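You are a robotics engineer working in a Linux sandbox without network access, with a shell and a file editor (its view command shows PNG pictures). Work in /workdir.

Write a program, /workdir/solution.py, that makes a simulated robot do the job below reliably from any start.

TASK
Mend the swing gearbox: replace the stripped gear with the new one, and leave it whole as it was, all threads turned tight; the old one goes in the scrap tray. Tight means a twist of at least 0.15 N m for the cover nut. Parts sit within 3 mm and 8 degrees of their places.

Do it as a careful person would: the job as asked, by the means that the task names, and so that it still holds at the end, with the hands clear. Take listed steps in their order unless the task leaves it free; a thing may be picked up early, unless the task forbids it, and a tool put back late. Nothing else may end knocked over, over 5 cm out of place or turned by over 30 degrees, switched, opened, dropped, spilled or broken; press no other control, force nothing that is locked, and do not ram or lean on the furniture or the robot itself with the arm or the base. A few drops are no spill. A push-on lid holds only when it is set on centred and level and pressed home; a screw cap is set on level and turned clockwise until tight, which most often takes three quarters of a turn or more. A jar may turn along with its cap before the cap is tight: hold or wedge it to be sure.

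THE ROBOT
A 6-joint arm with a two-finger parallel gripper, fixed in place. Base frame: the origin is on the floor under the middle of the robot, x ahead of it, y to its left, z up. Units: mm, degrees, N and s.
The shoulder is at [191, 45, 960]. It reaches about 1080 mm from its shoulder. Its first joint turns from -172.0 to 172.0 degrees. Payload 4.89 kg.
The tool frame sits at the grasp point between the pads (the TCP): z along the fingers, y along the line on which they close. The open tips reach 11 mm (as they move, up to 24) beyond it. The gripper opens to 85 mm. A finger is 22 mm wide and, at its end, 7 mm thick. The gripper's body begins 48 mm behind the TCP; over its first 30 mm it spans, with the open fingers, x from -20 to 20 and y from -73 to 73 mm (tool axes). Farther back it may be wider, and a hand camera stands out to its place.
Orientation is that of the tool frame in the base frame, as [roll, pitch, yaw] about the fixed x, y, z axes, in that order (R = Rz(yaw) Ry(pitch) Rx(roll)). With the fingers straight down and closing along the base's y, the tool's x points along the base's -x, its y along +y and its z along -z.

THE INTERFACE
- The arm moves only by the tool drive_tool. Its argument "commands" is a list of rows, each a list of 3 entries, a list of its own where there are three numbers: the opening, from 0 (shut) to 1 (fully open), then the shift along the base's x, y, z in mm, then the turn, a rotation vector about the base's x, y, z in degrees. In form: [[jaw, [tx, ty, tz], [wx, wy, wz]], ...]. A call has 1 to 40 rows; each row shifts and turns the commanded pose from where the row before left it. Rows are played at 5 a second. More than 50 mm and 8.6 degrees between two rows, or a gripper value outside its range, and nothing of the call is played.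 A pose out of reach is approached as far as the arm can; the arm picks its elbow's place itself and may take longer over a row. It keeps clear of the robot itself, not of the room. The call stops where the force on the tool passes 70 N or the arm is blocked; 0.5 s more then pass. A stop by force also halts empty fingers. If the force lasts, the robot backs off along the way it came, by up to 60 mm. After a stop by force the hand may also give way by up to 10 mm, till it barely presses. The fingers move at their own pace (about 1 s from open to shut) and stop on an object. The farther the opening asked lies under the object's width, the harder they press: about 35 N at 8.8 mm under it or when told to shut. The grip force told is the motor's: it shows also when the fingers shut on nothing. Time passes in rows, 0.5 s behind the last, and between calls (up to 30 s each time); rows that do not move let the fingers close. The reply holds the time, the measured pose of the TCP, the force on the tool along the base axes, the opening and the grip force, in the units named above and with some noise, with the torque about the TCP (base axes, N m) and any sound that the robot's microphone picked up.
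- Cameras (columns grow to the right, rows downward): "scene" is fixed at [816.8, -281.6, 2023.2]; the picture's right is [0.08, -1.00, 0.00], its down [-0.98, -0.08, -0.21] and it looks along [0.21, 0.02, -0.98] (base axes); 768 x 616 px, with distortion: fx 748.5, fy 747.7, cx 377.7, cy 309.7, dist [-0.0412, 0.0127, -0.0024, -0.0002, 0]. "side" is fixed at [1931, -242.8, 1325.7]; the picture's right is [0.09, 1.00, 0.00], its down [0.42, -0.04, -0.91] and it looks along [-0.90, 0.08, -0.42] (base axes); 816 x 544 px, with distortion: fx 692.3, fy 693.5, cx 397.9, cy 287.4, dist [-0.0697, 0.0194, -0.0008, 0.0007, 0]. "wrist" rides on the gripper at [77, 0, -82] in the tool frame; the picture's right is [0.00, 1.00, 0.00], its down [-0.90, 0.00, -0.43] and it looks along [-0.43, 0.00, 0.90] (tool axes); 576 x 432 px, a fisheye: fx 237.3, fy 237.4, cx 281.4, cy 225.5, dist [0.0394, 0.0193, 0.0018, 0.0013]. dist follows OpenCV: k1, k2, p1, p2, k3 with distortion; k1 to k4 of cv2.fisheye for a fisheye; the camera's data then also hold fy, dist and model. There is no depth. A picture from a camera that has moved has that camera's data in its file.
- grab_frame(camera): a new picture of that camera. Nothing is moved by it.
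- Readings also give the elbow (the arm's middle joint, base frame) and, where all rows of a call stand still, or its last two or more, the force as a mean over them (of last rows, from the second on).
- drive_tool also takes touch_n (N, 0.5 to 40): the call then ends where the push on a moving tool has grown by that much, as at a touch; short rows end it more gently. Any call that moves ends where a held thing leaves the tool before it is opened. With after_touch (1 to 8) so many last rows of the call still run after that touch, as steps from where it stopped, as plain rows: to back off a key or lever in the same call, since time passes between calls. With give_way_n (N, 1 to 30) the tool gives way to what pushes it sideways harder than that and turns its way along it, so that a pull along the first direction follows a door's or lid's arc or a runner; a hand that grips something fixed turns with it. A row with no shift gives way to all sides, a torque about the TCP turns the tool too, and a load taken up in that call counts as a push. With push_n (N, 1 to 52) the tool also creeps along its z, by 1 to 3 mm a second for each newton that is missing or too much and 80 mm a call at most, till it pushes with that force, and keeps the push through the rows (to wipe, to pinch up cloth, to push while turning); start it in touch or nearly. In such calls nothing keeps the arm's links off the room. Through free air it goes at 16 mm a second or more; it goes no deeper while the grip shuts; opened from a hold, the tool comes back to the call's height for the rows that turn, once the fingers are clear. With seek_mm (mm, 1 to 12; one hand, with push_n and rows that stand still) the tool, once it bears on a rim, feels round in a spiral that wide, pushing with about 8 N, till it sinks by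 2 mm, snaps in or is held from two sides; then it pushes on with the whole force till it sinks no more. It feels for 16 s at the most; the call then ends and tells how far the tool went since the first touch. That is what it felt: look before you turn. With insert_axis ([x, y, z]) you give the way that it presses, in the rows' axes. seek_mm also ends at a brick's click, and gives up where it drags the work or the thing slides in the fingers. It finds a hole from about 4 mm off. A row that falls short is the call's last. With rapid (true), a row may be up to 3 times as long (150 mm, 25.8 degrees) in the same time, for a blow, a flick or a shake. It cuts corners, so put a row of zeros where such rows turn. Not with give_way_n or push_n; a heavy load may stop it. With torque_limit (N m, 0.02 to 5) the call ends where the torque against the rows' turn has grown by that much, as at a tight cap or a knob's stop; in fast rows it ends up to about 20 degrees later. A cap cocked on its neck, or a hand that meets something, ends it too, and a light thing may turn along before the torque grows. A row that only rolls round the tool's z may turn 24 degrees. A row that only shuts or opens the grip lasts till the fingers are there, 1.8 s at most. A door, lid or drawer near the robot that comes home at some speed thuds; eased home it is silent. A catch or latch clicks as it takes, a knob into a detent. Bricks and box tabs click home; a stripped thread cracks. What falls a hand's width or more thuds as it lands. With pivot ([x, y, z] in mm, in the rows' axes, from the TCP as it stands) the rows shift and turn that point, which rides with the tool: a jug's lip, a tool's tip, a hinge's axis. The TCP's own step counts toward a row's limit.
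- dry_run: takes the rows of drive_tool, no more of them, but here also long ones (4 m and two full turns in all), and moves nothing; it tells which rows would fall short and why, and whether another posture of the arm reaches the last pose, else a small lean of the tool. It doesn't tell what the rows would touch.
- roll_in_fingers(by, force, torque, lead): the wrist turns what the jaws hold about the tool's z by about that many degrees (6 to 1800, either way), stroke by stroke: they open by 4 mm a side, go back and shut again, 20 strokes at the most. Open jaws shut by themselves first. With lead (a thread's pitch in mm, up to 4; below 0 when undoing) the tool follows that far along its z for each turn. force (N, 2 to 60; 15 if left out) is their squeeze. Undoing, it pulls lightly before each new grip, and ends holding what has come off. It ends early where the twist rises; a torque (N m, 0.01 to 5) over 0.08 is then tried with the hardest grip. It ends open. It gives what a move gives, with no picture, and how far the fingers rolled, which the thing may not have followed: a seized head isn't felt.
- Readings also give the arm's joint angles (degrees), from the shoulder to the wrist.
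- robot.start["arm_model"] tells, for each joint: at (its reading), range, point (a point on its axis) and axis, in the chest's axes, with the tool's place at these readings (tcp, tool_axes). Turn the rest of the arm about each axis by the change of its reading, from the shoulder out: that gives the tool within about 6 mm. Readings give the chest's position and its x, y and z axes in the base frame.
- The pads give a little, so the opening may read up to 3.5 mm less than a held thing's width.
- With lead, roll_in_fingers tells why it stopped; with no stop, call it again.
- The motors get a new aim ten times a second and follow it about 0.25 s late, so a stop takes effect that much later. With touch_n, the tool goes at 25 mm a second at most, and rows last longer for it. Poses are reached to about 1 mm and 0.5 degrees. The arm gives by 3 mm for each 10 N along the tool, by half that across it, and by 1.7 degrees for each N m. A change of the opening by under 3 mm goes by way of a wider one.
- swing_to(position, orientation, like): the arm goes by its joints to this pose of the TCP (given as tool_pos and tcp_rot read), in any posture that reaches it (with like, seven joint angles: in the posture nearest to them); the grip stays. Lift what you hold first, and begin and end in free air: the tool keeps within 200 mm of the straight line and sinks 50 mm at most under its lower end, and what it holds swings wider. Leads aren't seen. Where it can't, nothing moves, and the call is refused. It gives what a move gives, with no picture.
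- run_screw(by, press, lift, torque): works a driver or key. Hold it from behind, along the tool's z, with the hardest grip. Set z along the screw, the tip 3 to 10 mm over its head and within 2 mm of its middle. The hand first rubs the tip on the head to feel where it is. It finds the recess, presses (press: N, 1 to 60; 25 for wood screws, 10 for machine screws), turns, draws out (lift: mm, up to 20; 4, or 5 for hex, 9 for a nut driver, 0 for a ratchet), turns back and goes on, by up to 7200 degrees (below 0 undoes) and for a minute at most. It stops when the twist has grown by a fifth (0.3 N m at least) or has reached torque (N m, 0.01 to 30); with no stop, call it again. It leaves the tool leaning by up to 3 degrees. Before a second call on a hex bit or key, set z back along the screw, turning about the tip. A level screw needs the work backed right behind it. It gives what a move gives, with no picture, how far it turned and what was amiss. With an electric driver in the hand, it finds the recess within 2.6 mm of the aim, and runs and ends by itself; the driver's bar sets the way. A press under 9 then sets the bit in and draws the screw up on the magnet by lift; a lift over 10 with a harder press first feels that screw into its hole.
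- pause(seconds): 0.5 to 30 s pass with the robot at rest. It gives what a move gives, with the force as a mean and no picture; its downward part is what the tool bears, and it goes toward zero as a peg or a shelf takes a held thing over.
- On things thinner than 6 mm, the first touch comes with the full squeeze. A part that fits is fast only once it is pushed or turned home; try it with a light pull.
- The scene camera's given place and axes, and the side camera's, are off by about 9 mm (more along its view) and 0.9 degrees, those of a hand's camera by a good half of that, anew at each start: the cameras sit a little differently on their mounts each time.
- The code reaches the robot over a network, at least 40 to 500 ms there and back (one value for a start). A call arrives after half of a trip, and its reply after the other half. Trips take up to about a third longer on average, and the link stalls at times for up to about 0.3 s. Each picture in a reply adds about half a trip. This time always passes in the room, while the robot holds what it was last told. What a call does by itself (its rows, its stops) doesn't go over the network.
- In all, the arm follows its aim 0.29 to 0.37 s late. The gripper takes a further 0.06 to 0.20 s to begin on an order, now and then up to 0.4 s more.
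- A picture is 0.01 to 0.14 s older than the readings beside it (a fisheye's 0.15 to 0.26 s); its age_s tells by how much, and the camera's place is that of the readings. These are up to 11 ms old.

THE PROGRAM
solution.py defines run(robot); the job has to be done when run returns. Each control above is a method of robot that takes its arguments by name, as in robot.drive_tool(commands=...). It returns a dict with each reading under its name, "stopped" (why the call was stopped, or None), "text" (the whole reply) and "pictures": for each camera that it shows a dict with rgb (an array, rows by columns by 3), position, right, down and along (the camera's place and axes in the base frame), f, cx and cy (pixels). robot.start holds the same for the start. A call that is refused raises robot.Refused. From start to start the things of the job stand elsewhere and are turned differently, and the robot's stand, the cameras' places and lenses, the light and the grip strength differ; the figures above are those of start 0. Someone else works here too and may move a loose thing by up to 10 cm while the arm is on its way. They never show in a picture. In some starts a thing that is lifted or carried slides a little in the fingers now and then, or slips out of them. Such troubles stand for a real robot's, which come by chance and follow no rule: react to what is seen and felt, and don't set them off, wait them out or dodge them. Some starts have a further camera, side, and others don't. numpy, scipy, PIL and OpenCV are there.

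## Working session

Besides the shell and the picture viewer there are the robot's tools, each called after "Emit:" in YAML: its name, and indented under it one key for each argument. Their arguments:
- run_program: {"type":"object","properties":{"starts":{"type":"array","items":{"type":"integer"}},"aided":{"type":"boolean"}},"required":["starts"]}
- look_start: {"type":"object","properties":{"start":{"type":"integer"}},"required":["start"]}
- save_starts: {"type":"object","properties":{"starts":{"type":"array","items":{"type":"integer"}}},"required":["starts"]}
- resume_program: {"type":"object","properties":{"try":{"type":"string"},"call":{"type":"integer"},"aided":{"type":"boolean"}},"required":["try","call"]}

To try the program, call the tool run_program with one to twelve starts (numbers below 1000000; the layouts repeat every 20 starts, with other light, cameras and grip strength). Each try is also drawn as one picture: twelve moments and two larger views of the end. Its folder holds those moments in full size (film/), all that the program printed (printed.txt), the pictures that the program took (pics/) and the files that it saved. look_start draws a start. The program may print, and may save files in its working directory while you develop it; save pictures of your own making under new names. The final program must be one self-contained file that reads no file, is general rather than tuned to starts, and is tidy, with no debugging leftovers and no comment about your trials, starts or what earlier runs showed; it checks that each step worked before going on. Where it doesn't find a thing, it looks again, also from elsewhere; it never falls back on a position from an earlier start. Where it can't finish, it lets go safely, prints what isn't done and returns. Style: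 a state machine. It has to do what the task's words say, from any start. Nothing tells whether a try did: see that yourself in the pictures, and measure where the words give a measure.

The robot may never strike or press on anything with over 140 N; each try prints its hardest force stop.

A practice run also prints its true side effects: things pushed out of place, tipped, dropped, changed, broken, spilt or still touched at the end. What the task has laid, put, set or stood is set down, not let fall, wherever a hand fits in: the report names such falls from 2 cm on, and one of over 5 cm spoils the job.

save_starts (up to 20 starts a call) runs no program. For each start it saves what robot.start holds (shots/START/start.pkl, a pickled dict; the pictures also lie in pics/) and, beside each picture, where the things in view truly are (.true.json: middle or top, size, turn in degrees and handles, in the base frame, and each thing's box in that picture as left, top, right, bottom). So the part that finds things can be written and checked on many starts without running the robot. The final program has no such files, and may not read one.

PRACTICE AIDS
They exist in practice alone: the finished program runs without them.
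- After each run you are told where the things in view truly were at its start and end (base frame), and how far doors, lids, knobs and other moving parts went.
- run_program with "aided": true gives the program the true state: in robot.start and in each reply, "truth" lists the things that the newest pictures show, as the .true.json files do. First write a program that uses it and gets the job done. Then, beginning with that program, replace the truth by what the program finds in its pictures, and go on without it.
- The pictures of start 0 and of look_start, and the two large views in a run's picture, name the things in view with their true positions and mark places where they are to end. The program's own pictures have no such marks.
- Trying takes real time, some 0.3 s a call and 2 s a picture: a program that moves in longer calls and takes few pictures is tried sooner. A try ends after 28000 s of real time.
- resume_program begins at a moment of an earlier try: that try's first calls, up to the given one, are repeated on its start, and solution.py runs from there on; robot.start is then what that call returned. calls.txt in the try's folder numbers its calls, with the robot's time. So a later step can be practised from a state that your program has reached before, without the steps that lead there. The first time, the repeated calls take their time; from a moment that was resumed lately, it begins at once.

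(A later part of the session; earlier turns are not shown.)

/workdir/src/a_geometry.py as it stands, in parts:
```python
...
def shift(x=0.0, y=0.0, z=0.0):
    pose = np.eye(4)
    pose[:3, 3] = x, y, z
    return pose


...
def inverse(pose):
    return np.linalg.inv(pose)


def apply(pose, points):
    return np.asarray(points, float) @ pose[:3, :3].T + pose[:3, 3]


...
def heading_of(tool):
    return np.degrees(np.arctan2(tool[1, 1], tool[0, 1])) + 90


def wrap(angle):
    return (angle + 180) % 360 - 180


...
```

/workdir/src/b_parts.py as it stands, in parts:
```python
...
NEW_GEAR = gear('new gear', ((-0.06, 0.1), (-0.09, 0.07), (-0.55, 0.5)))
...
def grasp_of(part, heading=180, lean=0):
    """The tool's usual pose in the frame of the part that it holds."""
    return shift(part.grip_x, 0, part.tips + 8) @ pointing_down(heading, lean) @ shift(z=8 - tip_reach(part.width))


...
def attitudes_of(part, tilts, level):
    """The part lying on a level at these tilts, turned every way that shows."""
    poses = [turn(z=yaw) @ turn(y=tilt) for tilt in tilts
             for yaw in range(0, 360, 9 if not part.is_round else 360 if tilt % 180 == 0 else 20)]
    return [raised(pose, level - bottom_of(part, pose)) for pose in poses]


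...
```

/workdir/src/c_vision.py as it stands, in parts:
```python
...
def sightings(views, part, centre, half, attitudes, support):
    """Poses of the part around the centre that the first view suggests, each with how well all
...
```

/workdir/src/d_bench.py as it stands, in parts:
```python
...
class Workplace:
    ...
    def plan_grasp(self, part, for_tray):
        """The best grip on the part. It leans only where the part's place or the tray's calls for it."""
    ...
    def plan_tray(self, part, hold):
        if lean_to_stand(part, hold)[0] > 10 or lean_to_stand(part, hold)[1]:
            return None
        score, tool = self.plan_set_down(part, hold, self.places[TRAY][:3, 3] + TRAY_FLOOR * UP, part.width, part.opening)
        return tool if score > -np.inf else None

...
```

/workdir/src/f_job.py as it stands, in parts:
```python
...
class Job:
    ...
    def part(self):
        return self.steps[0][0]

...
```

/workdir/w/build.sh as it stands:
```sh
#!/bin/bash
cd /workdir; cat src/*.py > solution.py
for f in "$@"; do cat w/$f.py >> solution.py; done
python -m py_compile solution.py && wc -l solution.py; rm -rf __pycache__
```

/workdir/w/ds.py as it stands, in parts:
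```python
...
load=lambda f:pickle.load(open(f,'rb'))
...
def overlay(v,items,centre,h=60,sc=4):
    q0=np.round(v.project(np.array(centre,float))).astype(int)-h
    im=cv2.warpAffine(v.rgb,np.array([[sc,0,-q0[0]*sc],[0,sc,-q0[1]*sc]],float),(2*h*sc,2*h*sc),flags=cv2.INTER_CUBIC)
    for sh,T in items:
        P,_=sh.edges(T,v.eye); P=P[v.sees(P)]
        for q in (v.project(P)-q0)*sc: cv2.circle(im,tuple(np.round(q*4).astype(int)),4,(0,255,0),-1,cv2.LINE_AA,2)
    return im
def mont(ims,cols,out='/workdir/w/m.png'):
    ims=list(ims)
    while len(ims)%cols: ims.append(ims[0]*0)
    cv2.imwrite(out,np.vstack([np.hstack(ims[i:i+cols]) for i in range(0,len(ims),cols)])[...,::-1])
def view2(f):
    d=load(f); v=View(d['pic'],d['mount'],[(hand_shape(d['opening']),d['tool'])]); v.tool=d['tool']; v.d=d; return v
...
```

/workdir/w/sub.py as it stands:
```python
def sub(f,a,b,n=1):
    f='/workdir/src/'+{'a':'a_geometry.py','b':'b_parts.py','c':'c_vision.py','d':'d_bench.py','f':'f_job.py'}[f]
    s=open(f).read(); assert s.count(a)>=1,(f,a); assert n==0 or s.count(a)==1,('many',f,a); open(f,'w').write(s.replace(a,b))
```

```bash
cd /workdir; grep -v "drive\|SNAP" runs/025_start13/log.txt | cut -c1-190
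```

```text
== find_gearbox knob try 0 cpu 1
== survey knob try 0 cpu 9
  sight scrap tray 0.79 [179.9 -25.    0. ] tilt 0.0 err [ 1.3 -0.2 -1.4] truetilt 0
  sight new gear 0.81 [ 25.6 -86.2   0. ] tilt 0.0 err [ 0.3  0.3 -0.7] truetilt 0
== approach knob try 0 cpu 35
  again knob 1.00 [ 0.  0. 84.] tilt 0.0 err [ 0.3  0.3 -0.9] truetilt 0
== grasp knob try 1 cpu 35
== lift knob try 1 cpu 35
  hold 0.48 [ 2.5 -0.  -1.1] [ -1.8   0.9 108.6] tilt 0.3 err [-0.1 -0.2 -1.3] truetilt 0
== carry knob try 1 cpu 35
  hold 0.55 [ 2.5 -0.  -1.7] [-56.4 136.3  36.9] tilt 0.1 err [-0.1  0.2 -1. ] truetilt 0
== set_down knob try 2 cpu 41
  hold 0.66 [ 2.4 -0.  -1.6] [-56.8 136.7   0.1] tilt 0.5 err [ 0.3 -0.2 -0.8] truetilt 0
== release knob try 2 cpu 41
== verify knob try 2 cpu 41
  again knob 0.97 [-56.9 136.7   0. ] tilt 0.0 err [ 0.1 -0.1 -0.9] truetilt 0
!! The knob is on the bench.
== approach cover nut try 0 cpu 41
  again cover nut 1.02 [69.5  0.  64. ] tilt 0.0 err [ 0.5  0.2 -1. ] truetilt 0
== grasp cover nut try 1 cpu 41
== unscrew cover nut try 1 cpu 41
    42 roll_ 0 {'by': -1800, 'force': 30, 'lead': -1} t 171.9 p [ 69.6  -0.6 105.6] h -90/0 F [0.1, -1.4, 0.1] op 35.6 j7 -151.2 ['fingers rolled: -810.0', 'strokes: 6']
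== release cover nut try 1 cpu 41
== approach cover nut try 1 cpu 41
  again cover nut 1.01 [69.5  0.  64. ] tilt 0.0 err [ 0.5  0.2 -3. ] truetilt 0
== grasp cover nut try 2 cpu 41
== unscrew cover nut try 2 cpu 41
    51 roll_ 0 {'by': -1800, 'force': 30, 'lead': -1} t 250.4 p [ 69.1  -0.1 107.1] h -90/1 F [-0.5, -0.4, 0.1] op 35.4 j7 -151.0 ['fingers rolled: -810.0', 'strokes: 6']
== release cover nut try 2 cpu 42
== approach cover nut try 2 cpu 42
  again cover nut 0.99 [69.5  0.  68.6] tilt 0.0 err [ 0.5  0.2 -0.5] truetilt 0
== grasp cover nut try 3 cpu 42
== unscrew cover nut try 3 cpu 42
    60 roll_ 0 {'by': -1800, 'force': 30, 'lead': -1} t 312.5 p [ 69.4  -0.6 115.9] h -90/1 F [0.6, -0.8, -0.9] op 23.5 j7 -151.1 ['fingers rolled: -630.0', 'strokes: 5', 'stopped: it has co
== lift cover nut try 3 cpu 42
  hold 0.57 [-0.3 -0.  -0.1] [69.1 -0.4 96.9] tilt 1.0 err [ 0.  -0.   0.9] truetilt 1
== carry cover nut try 3 cpu 42
  hold 0.57 [-0.3 -0.   0.4] [-127.2  143.6   35.2] tilt 0.1 err [-0.8 -0.2  0.2] truetilt 1
== set_down cover nut try 4 cpu 47
  hold 0.70 [-0.3 -0.   1.1] [-127.5  144.8    0.6] tilt 0.1 err [-0.5  0.3 -0.4] truetilt 1
== release cover nut try 4 cpu 47
== verify cover nut try 4 cpu 47
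  again cover nut 1.06 [-126.8  145.2    0. ] tilt 0.0 err [ 0.2  0.7 -1. ] truetilt 0
!! The cover nut is on the bench.
== approach cover try 0 cpu 47
  again cover 0.96 [ 0.  0. 60.] tilt 0.0 err [ 0.2  0.3 -0.6] truetilt 0
== grasp cover try 1 cpu 47
== lift cover try 1 cpu 47
  hold 0.87 [ 0.7 -0.  -1.3] [ 0.7 -0.3 94.4] tilt 0.2 err [-0.5 -0.  -0.1] truetilt 0
== carry cover try 1 cpu 48
!! The cover slipped.
== recover cover try 2 cpu 50
== approach cover try 2 cpu 50
  sight cover 0.99 [-109.3 -112.6    0. ] tilt 0.0 err [ 0.1  0.6 -0.6] truetilt 0
  sight cover 0.98 [-109.5 -112.7    0. ] tilt 0.0 err [-0.1  0.4 -0.6] truetilt 0
  again cover 0.89 [-109.2 -112.7    0. ] tilt 0.0 err [ 0.1  0.5 -0.6] truetilt 0
== grasp cover try 3 cpu 79
== lift cover try 3 cpu 79
  hold 0.91 [-0.2  0.  -0.4] [-108.9 -112.3   16.7] tilt 1.2 err [-0.1 -0.1  0.5] truetilt 1
== carry cover try 3 cpu 79
  hold 0.82 [-0.5  0.  -0.9] [-114.3 -113.1   37. ] tilt 0.4 err [-0.3 -0.3  0.1] truetilt 1
== set_down cover try 4 cpu 81
  hold 0.83 [-0.6  0.  -1.1] [-115.6 -112.5    3.1] tilt 0.8 err [-0.1  0.3  1. ] truetilt 1
== release cover try 4 cpu 81
== verify cover try 4 cpu 81
  again cover 0.87 [-115.2 -112.1    0. ] tilt 0.0 err [ 0.2  0.8 -0.6] truetilt 0
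!! The cover is on the bench.
== approach clutch spindle try 0 cpu 81
  again clutch spindle 0.66 [ 0.  0. 44.] tilt 0.0 err [ 0.3  0.3 -0.8] truetilt 0
== grasp clutch spindle try 1 cpu 81
== lift clutch spindle try 1 cpu 81
  hold 0.60 [ 1.1 -0.   0.7] [-1.6 -1.5 77.7] tilt 0.5 err [ 0.2  0.4 -1.1] truetilt 1
== carry clutch spindle try 1 cpu 82
  hold 0.77 [ 1.1 -0.   2. ] [-22.4 -71.4  35.3] tilt 0.1 err [ 0.4 -0.4 -2.5] truetilt 0
== set_down clutch spindle try 2 cpu 85
  hold 0.70 [ 1.1 -0.   1. ] [-24.  -71.6  -0.8] tilt 0.4 err [-0.4 -0.1 -1.6] truetilt 0
== release clutch spindle try 2 cpu 85
== verify clutch spindle try 2 cpu 85
  again clutch spindle 0.79 [-24.3 -71.1   0. ] tilt 0.0 err [-0.1 -0.1 -0.8] truetilt 0
!! The clutch spindle is on the bench.
== approach stripped gear try 0 cpu 85
  again stripped gear 0.84 [27.6 -0.  44. ] tilt 0.0 err [-0.4  0.3 -0.7] truetilt 0
== grasp stripped gear try 1 cpu 86
== lift stripped gear try 1 cpu 86
  hold 0.64 [ 1.3 -0.   0.2] [28.6  1.1 75.2] tilt 0.6 err [-0.9 -0.1 -0.5] truetilt 0
== carry stripped gear try 1 cpu 86
  hold 0.72 [1.2 0.  0.4] [ 16.9 199.7  36. ] tilt 0.1 err [-0.2 -0.1 -0.7] truetilt 1
== set_down stripped gear try 2 cpu 88
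  hold 0.72 [1.1 0.  0.6] [ 15.7 201.    0.7] tilt 0.1 err [ 0.  -0.3 -0.1] truetilt 1
== release stripped gear try 2 cpu 88
== approach stripped gear try 2 cpu 88
  again stripped gear 0.82 [ 15.9 201.7   0. ] tilt 0.0 err [-0.5  1.2 -0.7] truetilt 0
== grasp stripped gear try 3 cpu 89
== lift stripped gear try 3 cpu 89
  hold 0.67 [-3.5 -0.   0.4] [ 16.2 200.5  15.6] tilt 0.2 err [-0.2  0.  -1.2] truetilt 0
== carry stripped gear try 3 cpu 89
  again scrap tray 0.92 [179.  -24.3   0. ] tilt 0.0 err [ 0.4  0.5 -1.4] truetilt 0
  hold 0.64 [-3.5 -0.   0.3] [179.6 -24.3  39.5] tilt 0.2 err [-0.4  0.5 -0.3] truetilt 0
== set_down stripped gear try 4 cpu 90
  hold 0.64 [-3.5 -0.   0.5] [180.8 -25.5   4.3] tilt 0.2 err [ 0.1 -0.  -0.4] truetilt 0
== release stripped gear try 4 cpu 90
== verify stripped gear try 4 cpu 90
  again stripped gear 0.80 [180.6 -24.8   4.2] tilt 0.0 err [-0.2  0.7 -0.5] truetilt 0
!! The stripped gear is in the scrap tray.
== approach new gear try 0 cpu 90
  again new gear 0.84 [ 26.1 -86.3   0. ] tilt 0.0 err [ 0.8  0.3 -0.7] truetilt 0
== grasp new gear try 1 cpu 90
== lift new gear try 1 cpu 90
  hold 0.50 [-1.3 -0.  -0.1] [ 25.3 -86.2  16. ] tilt 0.3 err [ 0.   0.3 -1.7] truetilt 0
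== carry new gear try 1 cpu 90
  hold 0.50 [-0.6 -0.   5. ] [159.6  71.9  30.7] tilt 0.4 err [ 0.1 -0.2 -7.1] truetilt 0
== set_down new gear try 2 cpu 94
  hold 0.57 [-1.1 -0.  -1.1] [158.8  72.9   0.7] tilt 0.1 err [ 0.1  0.2 -0. ] truetilt 0
== release new gear try 2 cpu 94
== approach new gear try 2 cpu 94
  again new gear 0.86 [159.7  73.5   0. ] tilt 0.0 err [ 1.   0.7 -0.7] truetilt 0
== grasp new gear try 3 cpu 94
== lift new gear try 3 cpu 94
  hold 0.48 [-1.2  0.   0.3] [159.2  72.5  15.5] tilt 0.1 err [ 0.5 -0.3 -2.2] truetilt 0
== carry new gear try 3 cpu 94
  hold 0.47 [-0.2 -0.   8.1] [159.4  73.1  28.2] tilt 0.2 err [ 0.7  0.3 -9.5] truetilt 0
== set_down new gear try 4 cpu 97
  hold 0.53 [-0.2 -0.   9.3] [161.2  72.8  -7.8] tilt 0.2 err [  1.1   0.  -11.5] truetilt 0
!! The new gear cannot stand there.
== carry new gear try 4 cpu 97
  hold 0.42 [-0.2 -0.   9.3] [ 14.1 200.5  36. ] tilt 0.2 err [  0.6  -0.  -11.7] truetilt 0
== set_down new gear try 5 cpu 99
  hold 0.41 [-0.4 -0.   6.7] [ 16.4 198.   -5.8] tilt 0.3 err [ 0.7 -0.3 -8.6] truetilt 0
== release new gear try 5 cpu 99
== approach new gear try 5 cpu 99
  sight new gear 0.97 [ 15.4 198.4   0. ] tilt 0.0 err [-0.3 -0.  -0.7] truetilt 0
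  again new gear 0.88 [ 15.6 198.1   0. ] tilt 0.0 err [-0.1 -0.3 -0.7] truetilt 0
== grasp new gear try 6 cpu 112
== lift new gear try 6 cpu 112
  hold 0.70 [ 0.4  0.  -0. ] [ 15.2 198.4  16.5] tilt 0.1 err [-0.5 -0.  -1.3] truetilt 0
== carry new gear try 6 cpu 113
  hold 0.59 [ 0.5 -0.   3.3] [27.7  1.3 75. ] tilt 0.2 err [-0.3  0.1 -4.8] truetilt 0
== insert new gear try 7 cpu 113
  hold 0.69 [ 0.7 -0.  -0.5] [28.  -0.5 44.6] tilt 0.3 err [ 0.  -0.3 -0.1] truetilt 0
== release new gear try 7 cpu 113
== verify new gear try 7 cpu 113
  again new gear 0.97 [27.6 -0.  44. ] tilt 0.0 err [-0.4  0.3 -0.7] truetilt 0
!! The new gear is at its seat.
== approach clutch spindle try 0 cpu 113
  again clutch spindle 0.73 [-24.1 -71.3   0. ] tilt 0.0 err [ 0.2 -0.2 -0.8] truetilt 0
== grasp clutch spindle try 1 cpu 114
== lift clutch spindle try 1 cpu 114
  hold 0.72 [ 0.4  0.  -0.5] [-25.3 -69.7  14.8] tilt 0.3 err [ 0.5 -0.1 -1. ] truetilt 0
== carry clutch spindle try 1 cpu 114
  hold 0.68 [ 0.5  0.  -0.6] [-0.2 -0.2 78.8] tilt 0.5 err [ 0.3 -0.  -1. ] truetilt 1
== insert clutch spindle try 2 cpu 115
  hold 0.44 [ 0.4  0.  -0.2] [ 0.3 -0.3 43.7] tilt 0.1 err [ 0.6 -0.1 -1.1] truetilt 0
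== release clutch spindle try 2 cpu 115
== verify clutch spindle try 2 cpu 115
  again clutch spindle 0.56 [ 0.  0. 44.] tilt 0.0 err [ 0.3  0.3 -0.8] truetilt 0
!! The clutch spindle is at its seat.
== approach cover try 0 cpu 115
  again cover 0.86 [-115.  -111.9    0. ] tilt 0.0 err [ 0.4  0.9 -0.6] truetilt 0
== grasp cover try 1 cpu 116
== lift cover try 1 cpu 116
  hold 0.87 [-0.1 -0.  -1.8] [-115.2 -111.8   19.1] tilt 1.1 err [-0.4  0.1 -0.1] truetilt 0
== carry cover try 1 cpu 116
  hold 0.91 [-0.2 -0.  -1.7] [ 1.   0.1 94.1] tilt 0.2 err [-0.9 -0.3  0.5] truetilt 1
== insert cover try 2 cpu 117
  hold 0.84 [ 0.2 -0.  -1.4] [-0.6 -0.3 61.5] tilt 0.1 err [-0.4 -0.  -0.1] truetilt 0
== release cover try 2 cpu 117
== verify cover try 2 cpu 117
  again cover 0.98 [ 0.  0. 60.] tilt 0.0 err [ 0.2  0.3 -0.6] truetilt 0
!! The cover is at its seat.
== approach cover nut try 0 cpu 117
  again cover nut 1.06 [-127.1  145.1    0. ] tilt 0.0 err [-0.   0.6 -1. ] truetilt 0
== grasp cover nut try 1 cpu 118
== lift cover nut try 1 cpu 118
  hold 0.66 [-0.7  0.  -0.9] [-126.2  145.4   17. ] tilt 0.4 err [-0.6 -0.5 -0.1] truetilt 0
== carry cover nut try 1 cpu 118
  hold 0.67 [-0.8  0.  -0.9] [69.3  0.4 86.6] tilt 0.2 err [-0.4 -0.2 -0.4] truetilt 0
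== insert cover nut try 2 cpu 119
  hold 0.65 [-0.9  0.  -0.4] [69.2 -0.3 70.6] tilt 0.4 err [ 0.3 -0.  -0.4] truetilt 0
== start_thread cover nut try 2 cpu 119
== tighten cover nut try 2 cpu 119
    279 roll_ 0 {'by': 1800, 'force': 25, 'lead': 1, 'torque': 0.25} t 804.7 p [ 69.3  -0.3 108.3] h -30/1 F [0.1, 0.1, -0.5] op 35.5 j7 148.9 ['fingers rolled: 990.0', 'strokes: 7']
== release cover nut try 2 cpu 119
== approach cover nut try 2 cpu 119
  again cover nut 1.02 [69.5  0.  67. ] tilt 0.0 err [ 0.5  0.2 -1. ] truetilt 0
== grasp cover nut try 3 cpu 119
== tighten cover nut try 3 cpu 119
    288 roll_ 0 {'by': 1800, 'force': 25, 'lead': 1, 'torque': 0.25} t 896.7 p [ 69.4  -0.3 105.7] h 48/1 F [-0.5, 0.9, 0.0] op 36.0 j7 71.4 ['fingers rolled: 1056.0', 'strokes: 8', 'stopped
== release cover nut try 3 cpu 120
== verify cover nut try 3 cpu 120
  again cover nut 1.00 [69.5  0.  64. ] tilt 0.0 err [ 0.5  0.2 -1. ] truetilt 0
!! The cover nut is at its seat.
== approach knob try 0 cpu 120
  again knob 0.98 [-57.1 136.9   0. ] tilt 0.0 err [-0.   0.1 -0.9] truetilt 0
== grasp knob try 1 cpu 120
== lift knob try 1 cpu 120
  hold 0.51 [ 0.5  0.  -0.1] [-57.2 137.4  15. ] tilt 0.5 err [ 0.6 -0.2 -0.9] truetilt 0
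== carry knob try 1 cpu 120
  hold 0.44 [0.5 0.  1.1] [ -1.2   1.1 109.6] tilt 0.3 err [ 0.5 -0.  -1.3] truetilt 1
== insert knob try 2 cpu 121
  hold 0.55 [0.6 0.  0.5] [ 0.5 -0.9 84.1] tilt 0.5 err [ 0.1 -0.1 -0.8] truetilt 1
== release knob try 2 cpu 121
== verify knob try 2 cpu 121
  again knob 0.99 [ 0.  0. 84.] tilt 0.0 err [-0.4  1.  -0.9] truetilt 0
!! The knob is at its seat.
== finish [] try 0 cpu 121
!! The gearbox is mended.
!! time 937.5 cpu 121 pics 85 calls 312
```

View /workdir/runs/025_start13/film.png

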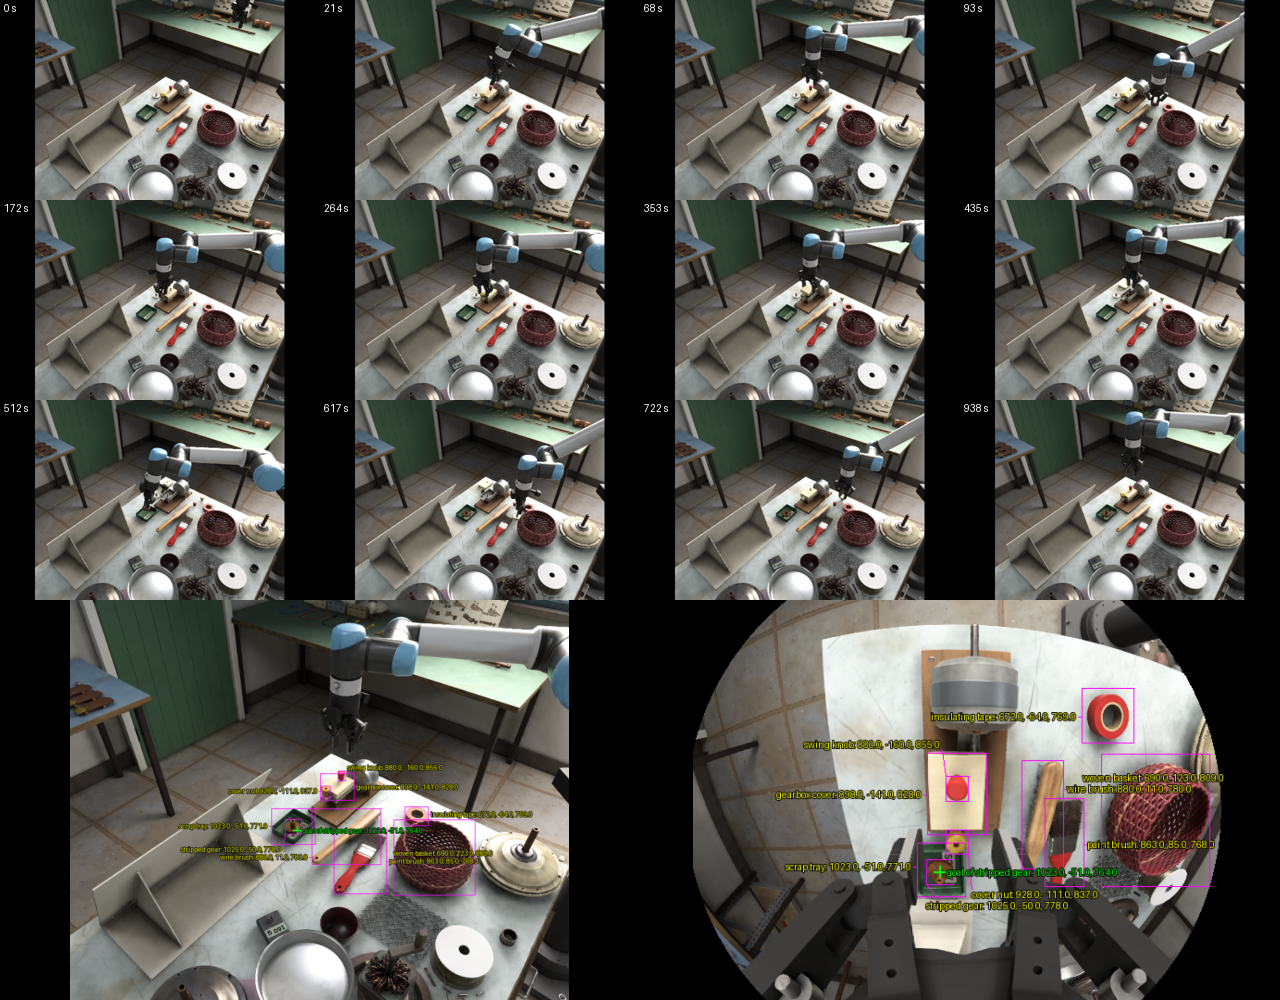

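```bash
cd /workdir; cat > w/yaws.py <<'E'
import sys
from ds import *
run,name=sys.argv[1],sys.argv[2]; last=None
for f in sorted(glob.glob(f'/workdir/runs/{run}/snap_*')):
    d=load(f); t=d['truth'].get(name)
    if t and name in d['seen'] and (t['yaw'],t['centre'])!=last: last=(t['yaw'],t['centre']); print(f.split('snap_')[1],d['part'],t['yaw'],t['centre'],t['tilt'],'tool heading %.1f'%heading_of(d['tool']), 'rel %.1f'%wrap(t['yaw']-heading_of(d['tool'])))
E
cd w; python yaws.py 025_start13 'swing knob'; python yaws.py 025_start13 'clutch spindle'; python yaws.py 016_start0 'clutch spindle'; sed -n '/== approach knob try 0 cpu 35/,/== carry/p' ../runs/025_start13/log.txt | head -20 | cut -c1-200
```

```text
001_find_gearbox.pkl knob 45.0 [879.0, -160.0, 855.0] 0 tool heading 221.5 rel -176.5
011_lift.pkl knob 54.0 [877.0, -160.0, 880.0] 0 tool heading 224.8 rel -170.8
012_carry.pkl knob 84.0 [743.0, -103.0, 808.0] 0 tool heading 255.0 rel -171.0
013_set_down.pkl knob 84.0 [742.0, -103.0, 771.0] 0 tool heading 255.0 rel -171.0
082_lift.pkl knob 84.0 [741.0, -103.0, 786.0] 0 tool heading 254.8 rel -170.8
083_carry.pkl knob 54.0 [877.0, -160.0, 881.0] 1 tool heading 224.9 rel -170.9
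084_insert.pkl knob 54.0 [880.0, -160.0, 855.0] 1 tool heading 225.0 rel -171.0
011_lift.pkl knob 45.0 [879.0, -160.0, 829.0] 0 tool heading 224.8 rel -179.8
034_lift.pkl clutch spindle 45.0 [879.0, -162.0, 863.0] 1 tool heading 224.6 rel -179.6
035_carry.pkl clutch spindle -15.0 [913.0, -226.0, 822.0] 0 tool heading 164.9 rel -179.9
036_set_down.pkl clutch spindle -15.0 [913.0, -227.0, 785.0] 0 tool heading 164.9 rel -179.9
037_verify.pkl clutch spindle -15.0 [912.0, -227.0, 785.0] 0 tool heading 164.9 rel -179.9
066_lift.pkl clutch spindle -15.0 [910.0, -227.0, 800.0] 0 tool heading 149.9 rel -164.9
067_carry.pkl clutch spindle 61.0 [879.0, -160.0, 864.0] 1 tool heading 225.1 rel -164.1
068_insert.pkl clutch spindle 61.0 [879.0, -160.0, 829.0] 0 tool heading 225.0 rel -164.0
084_insert.pkl knob 61.0 [880.0, -160.0, 829.0] 1 tool heading 225.0 rel -164.0
011_lift.pkl knob 45.0 [809.0, -231.0, 829.0] 0 tool heading 224.7 rel -179.7
026_lift.pkl clutch spindle 45.0 [809.0, -230.0, 862.0] 0 tool heading 225.0 rel 180.0
027_carry.pkl clutch spindle 45.0 [678.0, -168.0, 822.0] 0 tool heading 225.0 rel 180.0
028_set_down.pkl clutch spindle 45.0 [678.0, -169.0, 785.0] 0 tool heading 225.0 rel 180.0
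042_lift.pkl clutch spindle 45.0 [678.0, -169.0, 801.0] 0 tool heading 224.7 rel -179.7
043_carry.pkl clutch spindle 45.0 [808.0, -231.0, 864.0] 0 tool heading 224.7 rel -179.7
044_insert.pkl clutch spindle 45.0 [809.0, -230.0, 830.0] 0 tool heading 224.7 rel -179.7
045_verify.pkl clutch spindle 47.0 [809.0, -231.0, 829.0] 0 tool heading 224.7 rel -177.7
== approach knob try 0 cpu 35
    20 drive 4  t 67.6 p [ -0.8   0.2 143.4] h 180/0 F [-0.8, 0.3, 0.1] op 39.9 j7 -65.1 
    21 SNAP 10
  again knob 1.00 [ 0.  0. 84.] tilt 0.0 err [ 0.3  0.3 -0.9] truetilt 0
== grasp knob try 1 cpu 35
    22 drive 2  t 69.2 p [  1.   -0.  138.4] h 180/0 F [-1.3, -0.1, 0.4] op 39.9 j7 -65.0 
    23 drive 7 {'touch_n': 6} t 71.4 p [  2.5   0.1 111.9] h 180/0 F [-0.1, 0.1, -0.3] op 39.9 j7 -64.9 
    24 drive 1  t 73.0 p [  2.5   0.1 112.1] h 180/0 F [0.1, 0.1, 0.4] op 19.5 j7 -64.9 
== lift knob try 1 cpu 35
    25 drive 8 {'touch_n': 30} t 75.4 p [  0.8   1.  129.4] h 180/0 F [0.1, 0.4, 0.4] op 19.5 j7 -65.0 ['heard: pop']
    26 drive 4  t 77.0 p [  0.7   1.  135.9] h 180/0 F [-0.9, 0.8, -0.4] op 19.5 j7 -65.0 
    27 SNAP 11
  hold 0.48 [ 2.5 -0.  -1.1] [ -1.8   0.9 108.6] tilt 0.3 err [-0.1 -0.2 -1.3] truetilt 0
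== carry knob try 1 cpu 35
```

```bash
cd /workdir/w; cat > t14.py <<'E'
from ds import *
ims=[]
for f in sorted(glob.glob('/workdir/runs/025_start13/snap_*')):
    d=load(f)
    if d['part']=='new gear' and d['held']:
        v=view2(f); P=d['tool']@d['hold']; t=d['truth']['new gear']; T=shift(*t['centre'][:2],t['foot_top_z'][0]-.8)
        ims.append(overlay(v,[],apply(T,NEW_GEAR.shape.middle),h=65,sc=2)); print(f[-22:],(P-T)[:3,3])
mont(ims,5)
E
python t14.py
```

```text
rt13/snap_049_lift.pkl [-0.07  0.39  0.4 ]
t13/snap_050_carry.pkl [ 0.27  0.04 -0.26]
/snap_051_set_down.pkl [ 0.05  0.31 -5.44]
rt13/snap_053_lift.pkl [0.68 0.27 0.41]
t13/snap_054_carry.pkl [ 0.28  0.78 -0.98]
/snap_055_set_down.pkl [ 0.68  0.77 -8.66]
t13/snap_056_carry.pkl [  0.36   0.32 -10.06]
/snap_057_set_down.pkl [ 0.85  0.33 -9.58]
rt13/snap_061_lift.pkl [-0.28 -0.4   0.31]
t13/snap_062_carry.pkl [-0.25 -0.05  0.17]
13/snap_063_insert.pkl [ 0.27 -0.13 -3.23]
```

View /workdir/w/m.png

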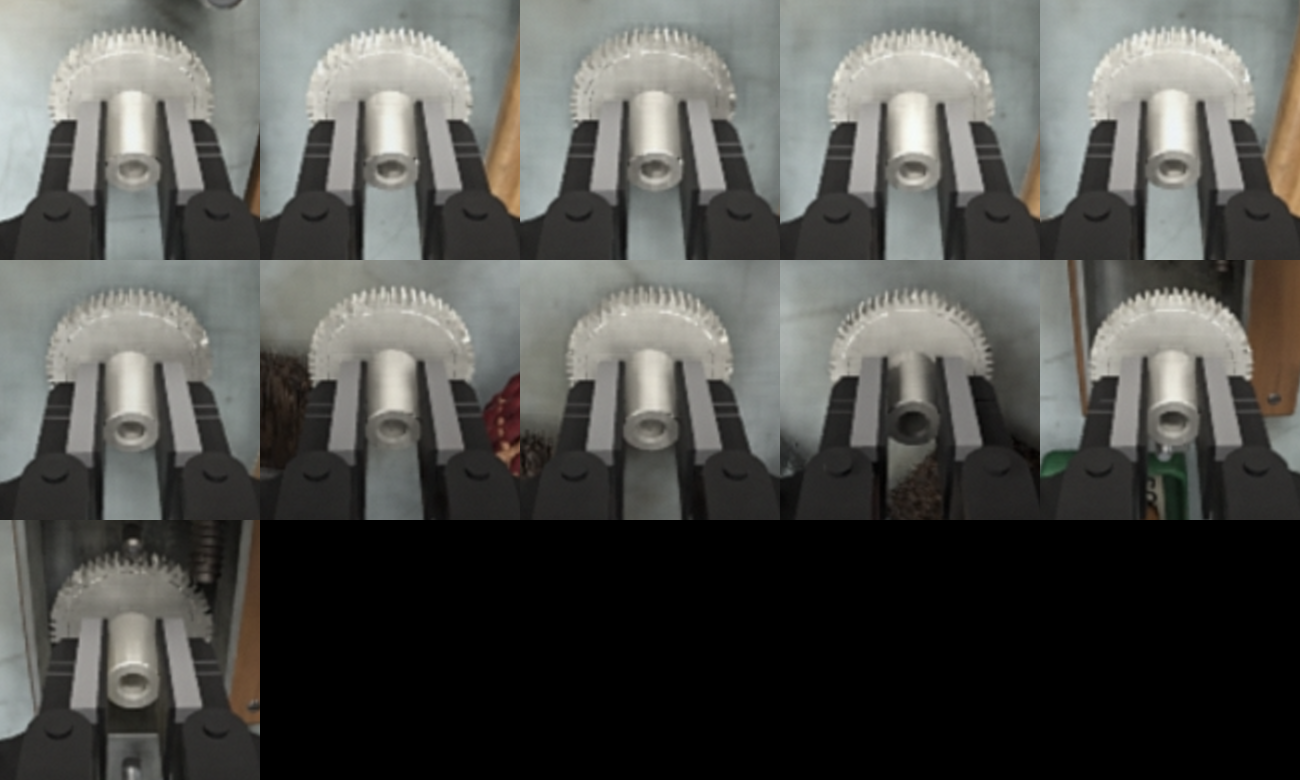

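```bash
cd /workdir/w; python - <<'E'
from sub import sub
sub('d','''    def plan_grasp(self, part, for_tray):
        """The best grip on the part. It leans only where the part's place or the tray's calls for it."""''','''    def plan_grasp(self, part, for_tray):
        """The best grip on the part. It leans only where the part's place or the tray's calls for it,
        and it keeps the part turned as it was if there is room."""''')
sub('d','''        leans = [lean for lean in self.LEANS
                 if not for_tray or self.plan_tray(part, inverse(grasp_of(part, lean=lean))) is not None]
''','''        leans = [lean for lean in self.LEANS
                 if for_tray and self.plan_tray(part, inverse(grasp_of(part, lean=lean))) is not None] or [0]
''')
sub('d','''        scores += 40 * np.isin(choices[:, 1], leans) + 10 * (choices[:, 1] == 0)
''','''        scores += 40 * np.isin(choices[:, 1], leans) + (choices == 0) @ (4, 10)
''')
sub('d','''                found += sightings(views, thing, np.r_[centre[:2], self.level + height + 12], half,
                                   attitudes_of(thing, tilts, self.level + height), self.support)
''','''                attitudes = [self.gearbox @ pose for pose in attitudes_of(thing, tilts, height)]
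                found += sightings(views, thing, np.r_[centre[:2], self.level + height + 12], half, attitudes, self.support)
''')
E
./build.sh harness
```

```text
1498 solution.py
```

Emit:
run_program:
  starts: [4,9,15,2]
  aided: true

```text
start 4: the program ran to its end; ended at 783 s after 252 calls; force stops 0; side effects: none; picture: runs/026_start4/film.png
truly, at the start (base frame, mm): new gear middle [764.0, -330.0, 774.0], turned 2.0 degrees; clutch spindle middle [773.0, -195.0, 829.0], turned 45.0 degrees; gearbox cover middle [792.0, -176.0, 828.0], turned 45.0 degrees; cover nut middle [822.0, -146.0, 837.0], turned 45.0 degrees; swing knob middle [773.0, -195.0, 855.0], turned 45.0 degrees; scrap top [897.0, -90.0, 764.0], turned -71.0 degrees; woven basket middle [585.0, 87.0, 809.0], turned -135.0 degrees; cream fan top cover middle [368.0, 110.0, 817.0], turned -65.0 degrees; cream fan stator middle [368.0, 110.0, 837.0], turned -65.0 degrees; cream fan bottom cover middle [368.0, 110.0, 778.0], turned -65.0 degrees; steel mesh middle [693.0, 226.0, 762.0], turned -135.0 degrees; steel bush middle [471.0, 293.0, 770.0], turned -135.0 degrees; insulating tape middle [566.0, -99.0, 769.0], turned -135.0 degrees; winding wire spool middle [597.0, 335.0, 787.0], turned -135.0 degrees; paint brush middle [757.0, 50.0, 768.0], turned -127.0 degrees; wire brush middle [774.0, -25.0, 780.0], turned -138.0 degrees
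truly, at the end (base frame, mm): new gear middle [793.0, -175.0, 818.0], turned 0.0 degrees; clutch spindle middle [774.0, -195.0, 829.0], turned 45.0 degrees; gearbox cover middle [792.0, -176.0, 828.0], turned 45.0 degrees; cover nut middle [822.0, -146.0, 837.0], turned 17.0 degrees; swing knob middle [774.0, -195.0, 855.0], turned 45.0 degrees; stripped gear middle [896.0, -89.0, 778.0], turned 45.0 degrees; scrap top [897.0, -90.0, 764.0], turned -71.0 degrees; wire brush middle [774.0, -25.0, 780.0], turned -138.0 degrees; scrap tray middle [897.0, -90.0, 771.0], turned -71.0 degrees; insulating tape middle [566.0, -99.0, 769.0], turned -135.0 degrees; paint brush middle [757.0, 50.0, 768.0], turned -127.0 degrees; woven basket middle [585.0, 87.0, 809.0], turned -135.0 degrees
truly, parts that move: tare key slides from 0 (shut) to 2 (open) mm: -0 at the start, -0 to -0 on the way, -0 at the end
The gearbox is mended.
time 782.7 cpu 66 pics 67 calls 252

start 9: the program ran to its end; ended at 862 s after 262 calls; force stops 0; side effects: none; picture: runs/026_start9/film.png
truly, at the start (base frame, mm): new gear middle [809.0, -317.0, 774.0], turned -150.0 degrees; clutch spindle middle [738.0, -231.0, 829.0], turned 45.0 degrees; gearbox cover middle [757.0, -212.0, 828.0], turned 45.0 degrees; cover nut middle [787.0, -182.0, 837.0], turned 45.0 degrees; swing knob middle [738.0, -231.0, 855.0], turned 45.0 degrees; scrap top [849.0, -114.0, 764.0], turned -146.0 degrees; woven basket middle [549.0, 52.0, 809.0], turned -135.0 degrees; insulating tape middle [530.0, -134.0, 769.0], turned -135.0 degrees; wire brush middle [739.0, -60.0, 780.0], turned -138.0 degrees; paint brush middle [721.0, 14.0, 768.0], turned -127.0 degrees; cream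 fan top cover middle [332.0, 75.0, 817.0], turned -65.0 degrees; cream fan stator middle [332.0, 75.0, 837.0], turned -65.0 degrees; steel mesh middle [658.0, 191.0, 762.0], turned -135.0 degrees; cream fan bottom cover middle [332.0, 75.0, 778.0], turned -65.0 degrees; winding wire spool middle [562.0, 300.0, 787.0], turned -135.0 degrees; steel bush middle [435.0, 258.0, 770.0], turned -135.0 degrees
truly, at the end (base frame, mm): new gear middle [758.0, -211.0, 818.0], turned -151.0 degrees; clutch spindle middle [738.0, -231.0, 829.0], turned 45.0 degrees; gearbox cover middle [756.0, -212.0, 828.0], turned 45.0 degrees; cover nut middle [787.0, -182.0, 837.0], turned -47.0 degrees; swing knob middle [738.0, -231.0, 855.0], turned 45.0 degrees; stripped gear middle [847.0, -115.0, 778.0], turned 45.0 degrees; scrap top [849.0, -114.0, 764.0], turned -146.0 degrees; wire brush middle [739.0, -60.0, 780.0], turned -138.0 degrees; scrap tray middle [849.0, -114.0, 771.0], turned -146.0 degrees; insulating tape middle [530.0, -134.0, 769.0], turned -135.0 degrees; paint brush middle [721.0, 14.0, 768.0], turned -127.0 degrees; woven basket middle [549.0, 52.0, 809.0], turned -135.0 degrees
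truly, parts that move: tare key slides from 0 (shut) to 2 (open) mm: -0 at the start, -0 to -0 on the way, -0 at the end
The cover is not where it was.
The gearbox is mended.
time 861.7 cpu 94 pics 68 calls 262

start 15: the program ran to its end; ended at 949 s after 303 calls; force stops 0; side effects: none; picture: runs/026_start15/film.png
truly, at the start (base frame, mm): new gear middle [894.0, -224.0, 774.0], turned 123.0 degrees; gearbox cover middle [863.0, -106.0, 828.0], turned 45.0 degrees; cover nut middle [893.0, -76.0, 837.0], turned 45.0 degrees; swing knob middle [844.0, -125.0, 855.0], turned 45.0 degrees; scrap top [988.0, -16.0, 764.0], turned 48.0 degrees; cream fan top cover middle [438.0, 181.0, 817.0], turned -65.0 degrees; woven basket middle [655.0, 158.0, 809.0], turned -135.0 degrees; cream fan stator middle [438.0, 181.0, 837.0], turned -65.0 degrees; cream fan bottom cover middle [438.0, 181.0, 778.0], turned -65.0 degrees; steel bush middle [541.0, 364.0, 770.0], turned -135.0 degrees; winding wire spool middle [668.0, 406.0, 787.0], turned -135.0 degrees; insulating tape middle [636.0, -28.0, 769.0], turned -135.0 degrees; steel mesh middle [764.0, 297.0, 762.0], turned -135.0 degrees
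truly, at the end (base frame, mm): new gear middle [863.0, -105.0, 818.0], turned 117.0 degrees; clutch spindle middle [844.0, -125.0, 829.0], turned 57.0 degrees; gearbox cover middle [958.0, -136.0, 768.0], turned 45.0 degrees; cover nut middle [715.0, -63.0, 773.0], turned 74.0 degrees; swing knob middle [839.0, -266.0, 771.0], turned 90.0 degrees; stripped gear middle [988.0, -16.0, 778.0], turned 45.0 degrees; scrap top [988.0, -16.0, 764.0], turned 48.0 degrees; scrap tray middle [988.0, -16.0, 771.0], turned 48.0 degrees; wire brush middle [845.0, 46.0, 780.0], turned -138.0 degrees; paint brush middle [827.0, 120.0, 768.0], turned -127.0 degrees; insulating tape middle [636.0, -28.0, 769.0], turned -135.0 degrees; woven basket middle [655.0, 158.0, 809.0], turned -135.0 degrees
truly, parts that move: tare key slides from 0 (shut) to 2 (open) mm: -0 at the start, -0 to -0 on the way, -0 at the end; top drawer slides from 0 (shut) to 340 (open) mm: 12 at the start, 12 to 12 on the way, 12 at the end
The fingers missed the cover.
The fingers missed the cover.
The fingers missed the cover.
The fingers missed the cover.
The fingers missed the cover.
The cover is not where it was.
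The hand did not get through.
The fingers missed the cover.
The cover is not where it was.
The fingers missed the cover.
The cover is not where it was.
The hand did not get through.
The hand did not get through.
The fingers missed the cover.
Stopping: too many tries.
time 948.5 cpu 246 pics 83 calls 303

start 2: the program ran to its end; ended at 812 s after 267 calls; force stops 0; side effects: none; picture: runs/026_start2/film.png
truly, at the start (base frame, mm): new gear middle [688.0, 372.0, 774.0], turned 66.0 degrees; gearbox cover middle [585.0, 386.0, 828.0], turned 90.0 degrees; cover nut middle [585.0, 428.0, 837.0], turned 90.0 degrees; swing knob middle [585.0, 358.0, 855.0], turned 90.0 degrees; scrap top [570.0, 519.0, 764.0], turned -99.0 degrees; woven basket middle [252.0, 425.0, 809.0], turned -90.0 degrees; cream fan top cover middle [82.0, 288.0, 817.0], turned -20.0 degrees; cream fan stator middle [82.0, 288.0, 837.0], turned -20.0 degrees; cream fan bottom cover middle [82.0, 288.0, 778.0], turned -20.0 degrees; steel mesh middle [230.0, 600.0, 762.0], turned -90.0 degrees; steel bush middle [26.0, 490.0, 770.0], turned -90.0 degrees; winding wire spool middle [86.0, 609.0, 787.0], turned -90.0 degrees; insulating tape middle [370.0, 280.0, 769.0], turned -90.0 degrees; paint brush middle [400.0, 520.0, 768.0], turned -82.0 degrees; wire brush middle [465.0, 480.0, 780.0], turned -93.0 degrees; bunch of burnt copper wire middle [184.0, 759.0, 879.0], turned -90.0 degrees
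truly, at the end (base frame, mm): new gear middle [585.0, 387.0, 818.0], turned 67.0 degrees; gearbox cover middle [585.0, 385.0, 828.0], turned 90.0 degrees; cover nut middle [585.0, 428.0, 837.0], turned 57.0 degrees; swing knob middle [585.0, 358.0, 855.0], turned 90.0 degrees; stripped gear middle [571.0, 521.0, 778.0], turned 90.0 degrees; scrap top [570.0, 519.0, 764.0], turned -99.0 degrees; wire brush middle [465.0, 480.0, 780.0], turned -93.0 degrees; scrap tray middle [570.0, 519.0, 771.0], turned -99.0 degrees; insulating tape middle [370.0, 280.0, 769.0], turned -90.0 degrees; paint brush middle [400.0, 520.0, 768.0], turned -82.0 degrees; woven basket middle [252.0, 425.0, 809.0], turned -90.0 degrees
truly, parts that move: tare key slides from 0 (shut) to 2 (open) mm: -0 at the start, -0 to -0 on the way, -0 at the end
The fingers missed the stripped gear.
The gearbox is mended.
time 811.5 cpu 84 pics 69 calls 267
```

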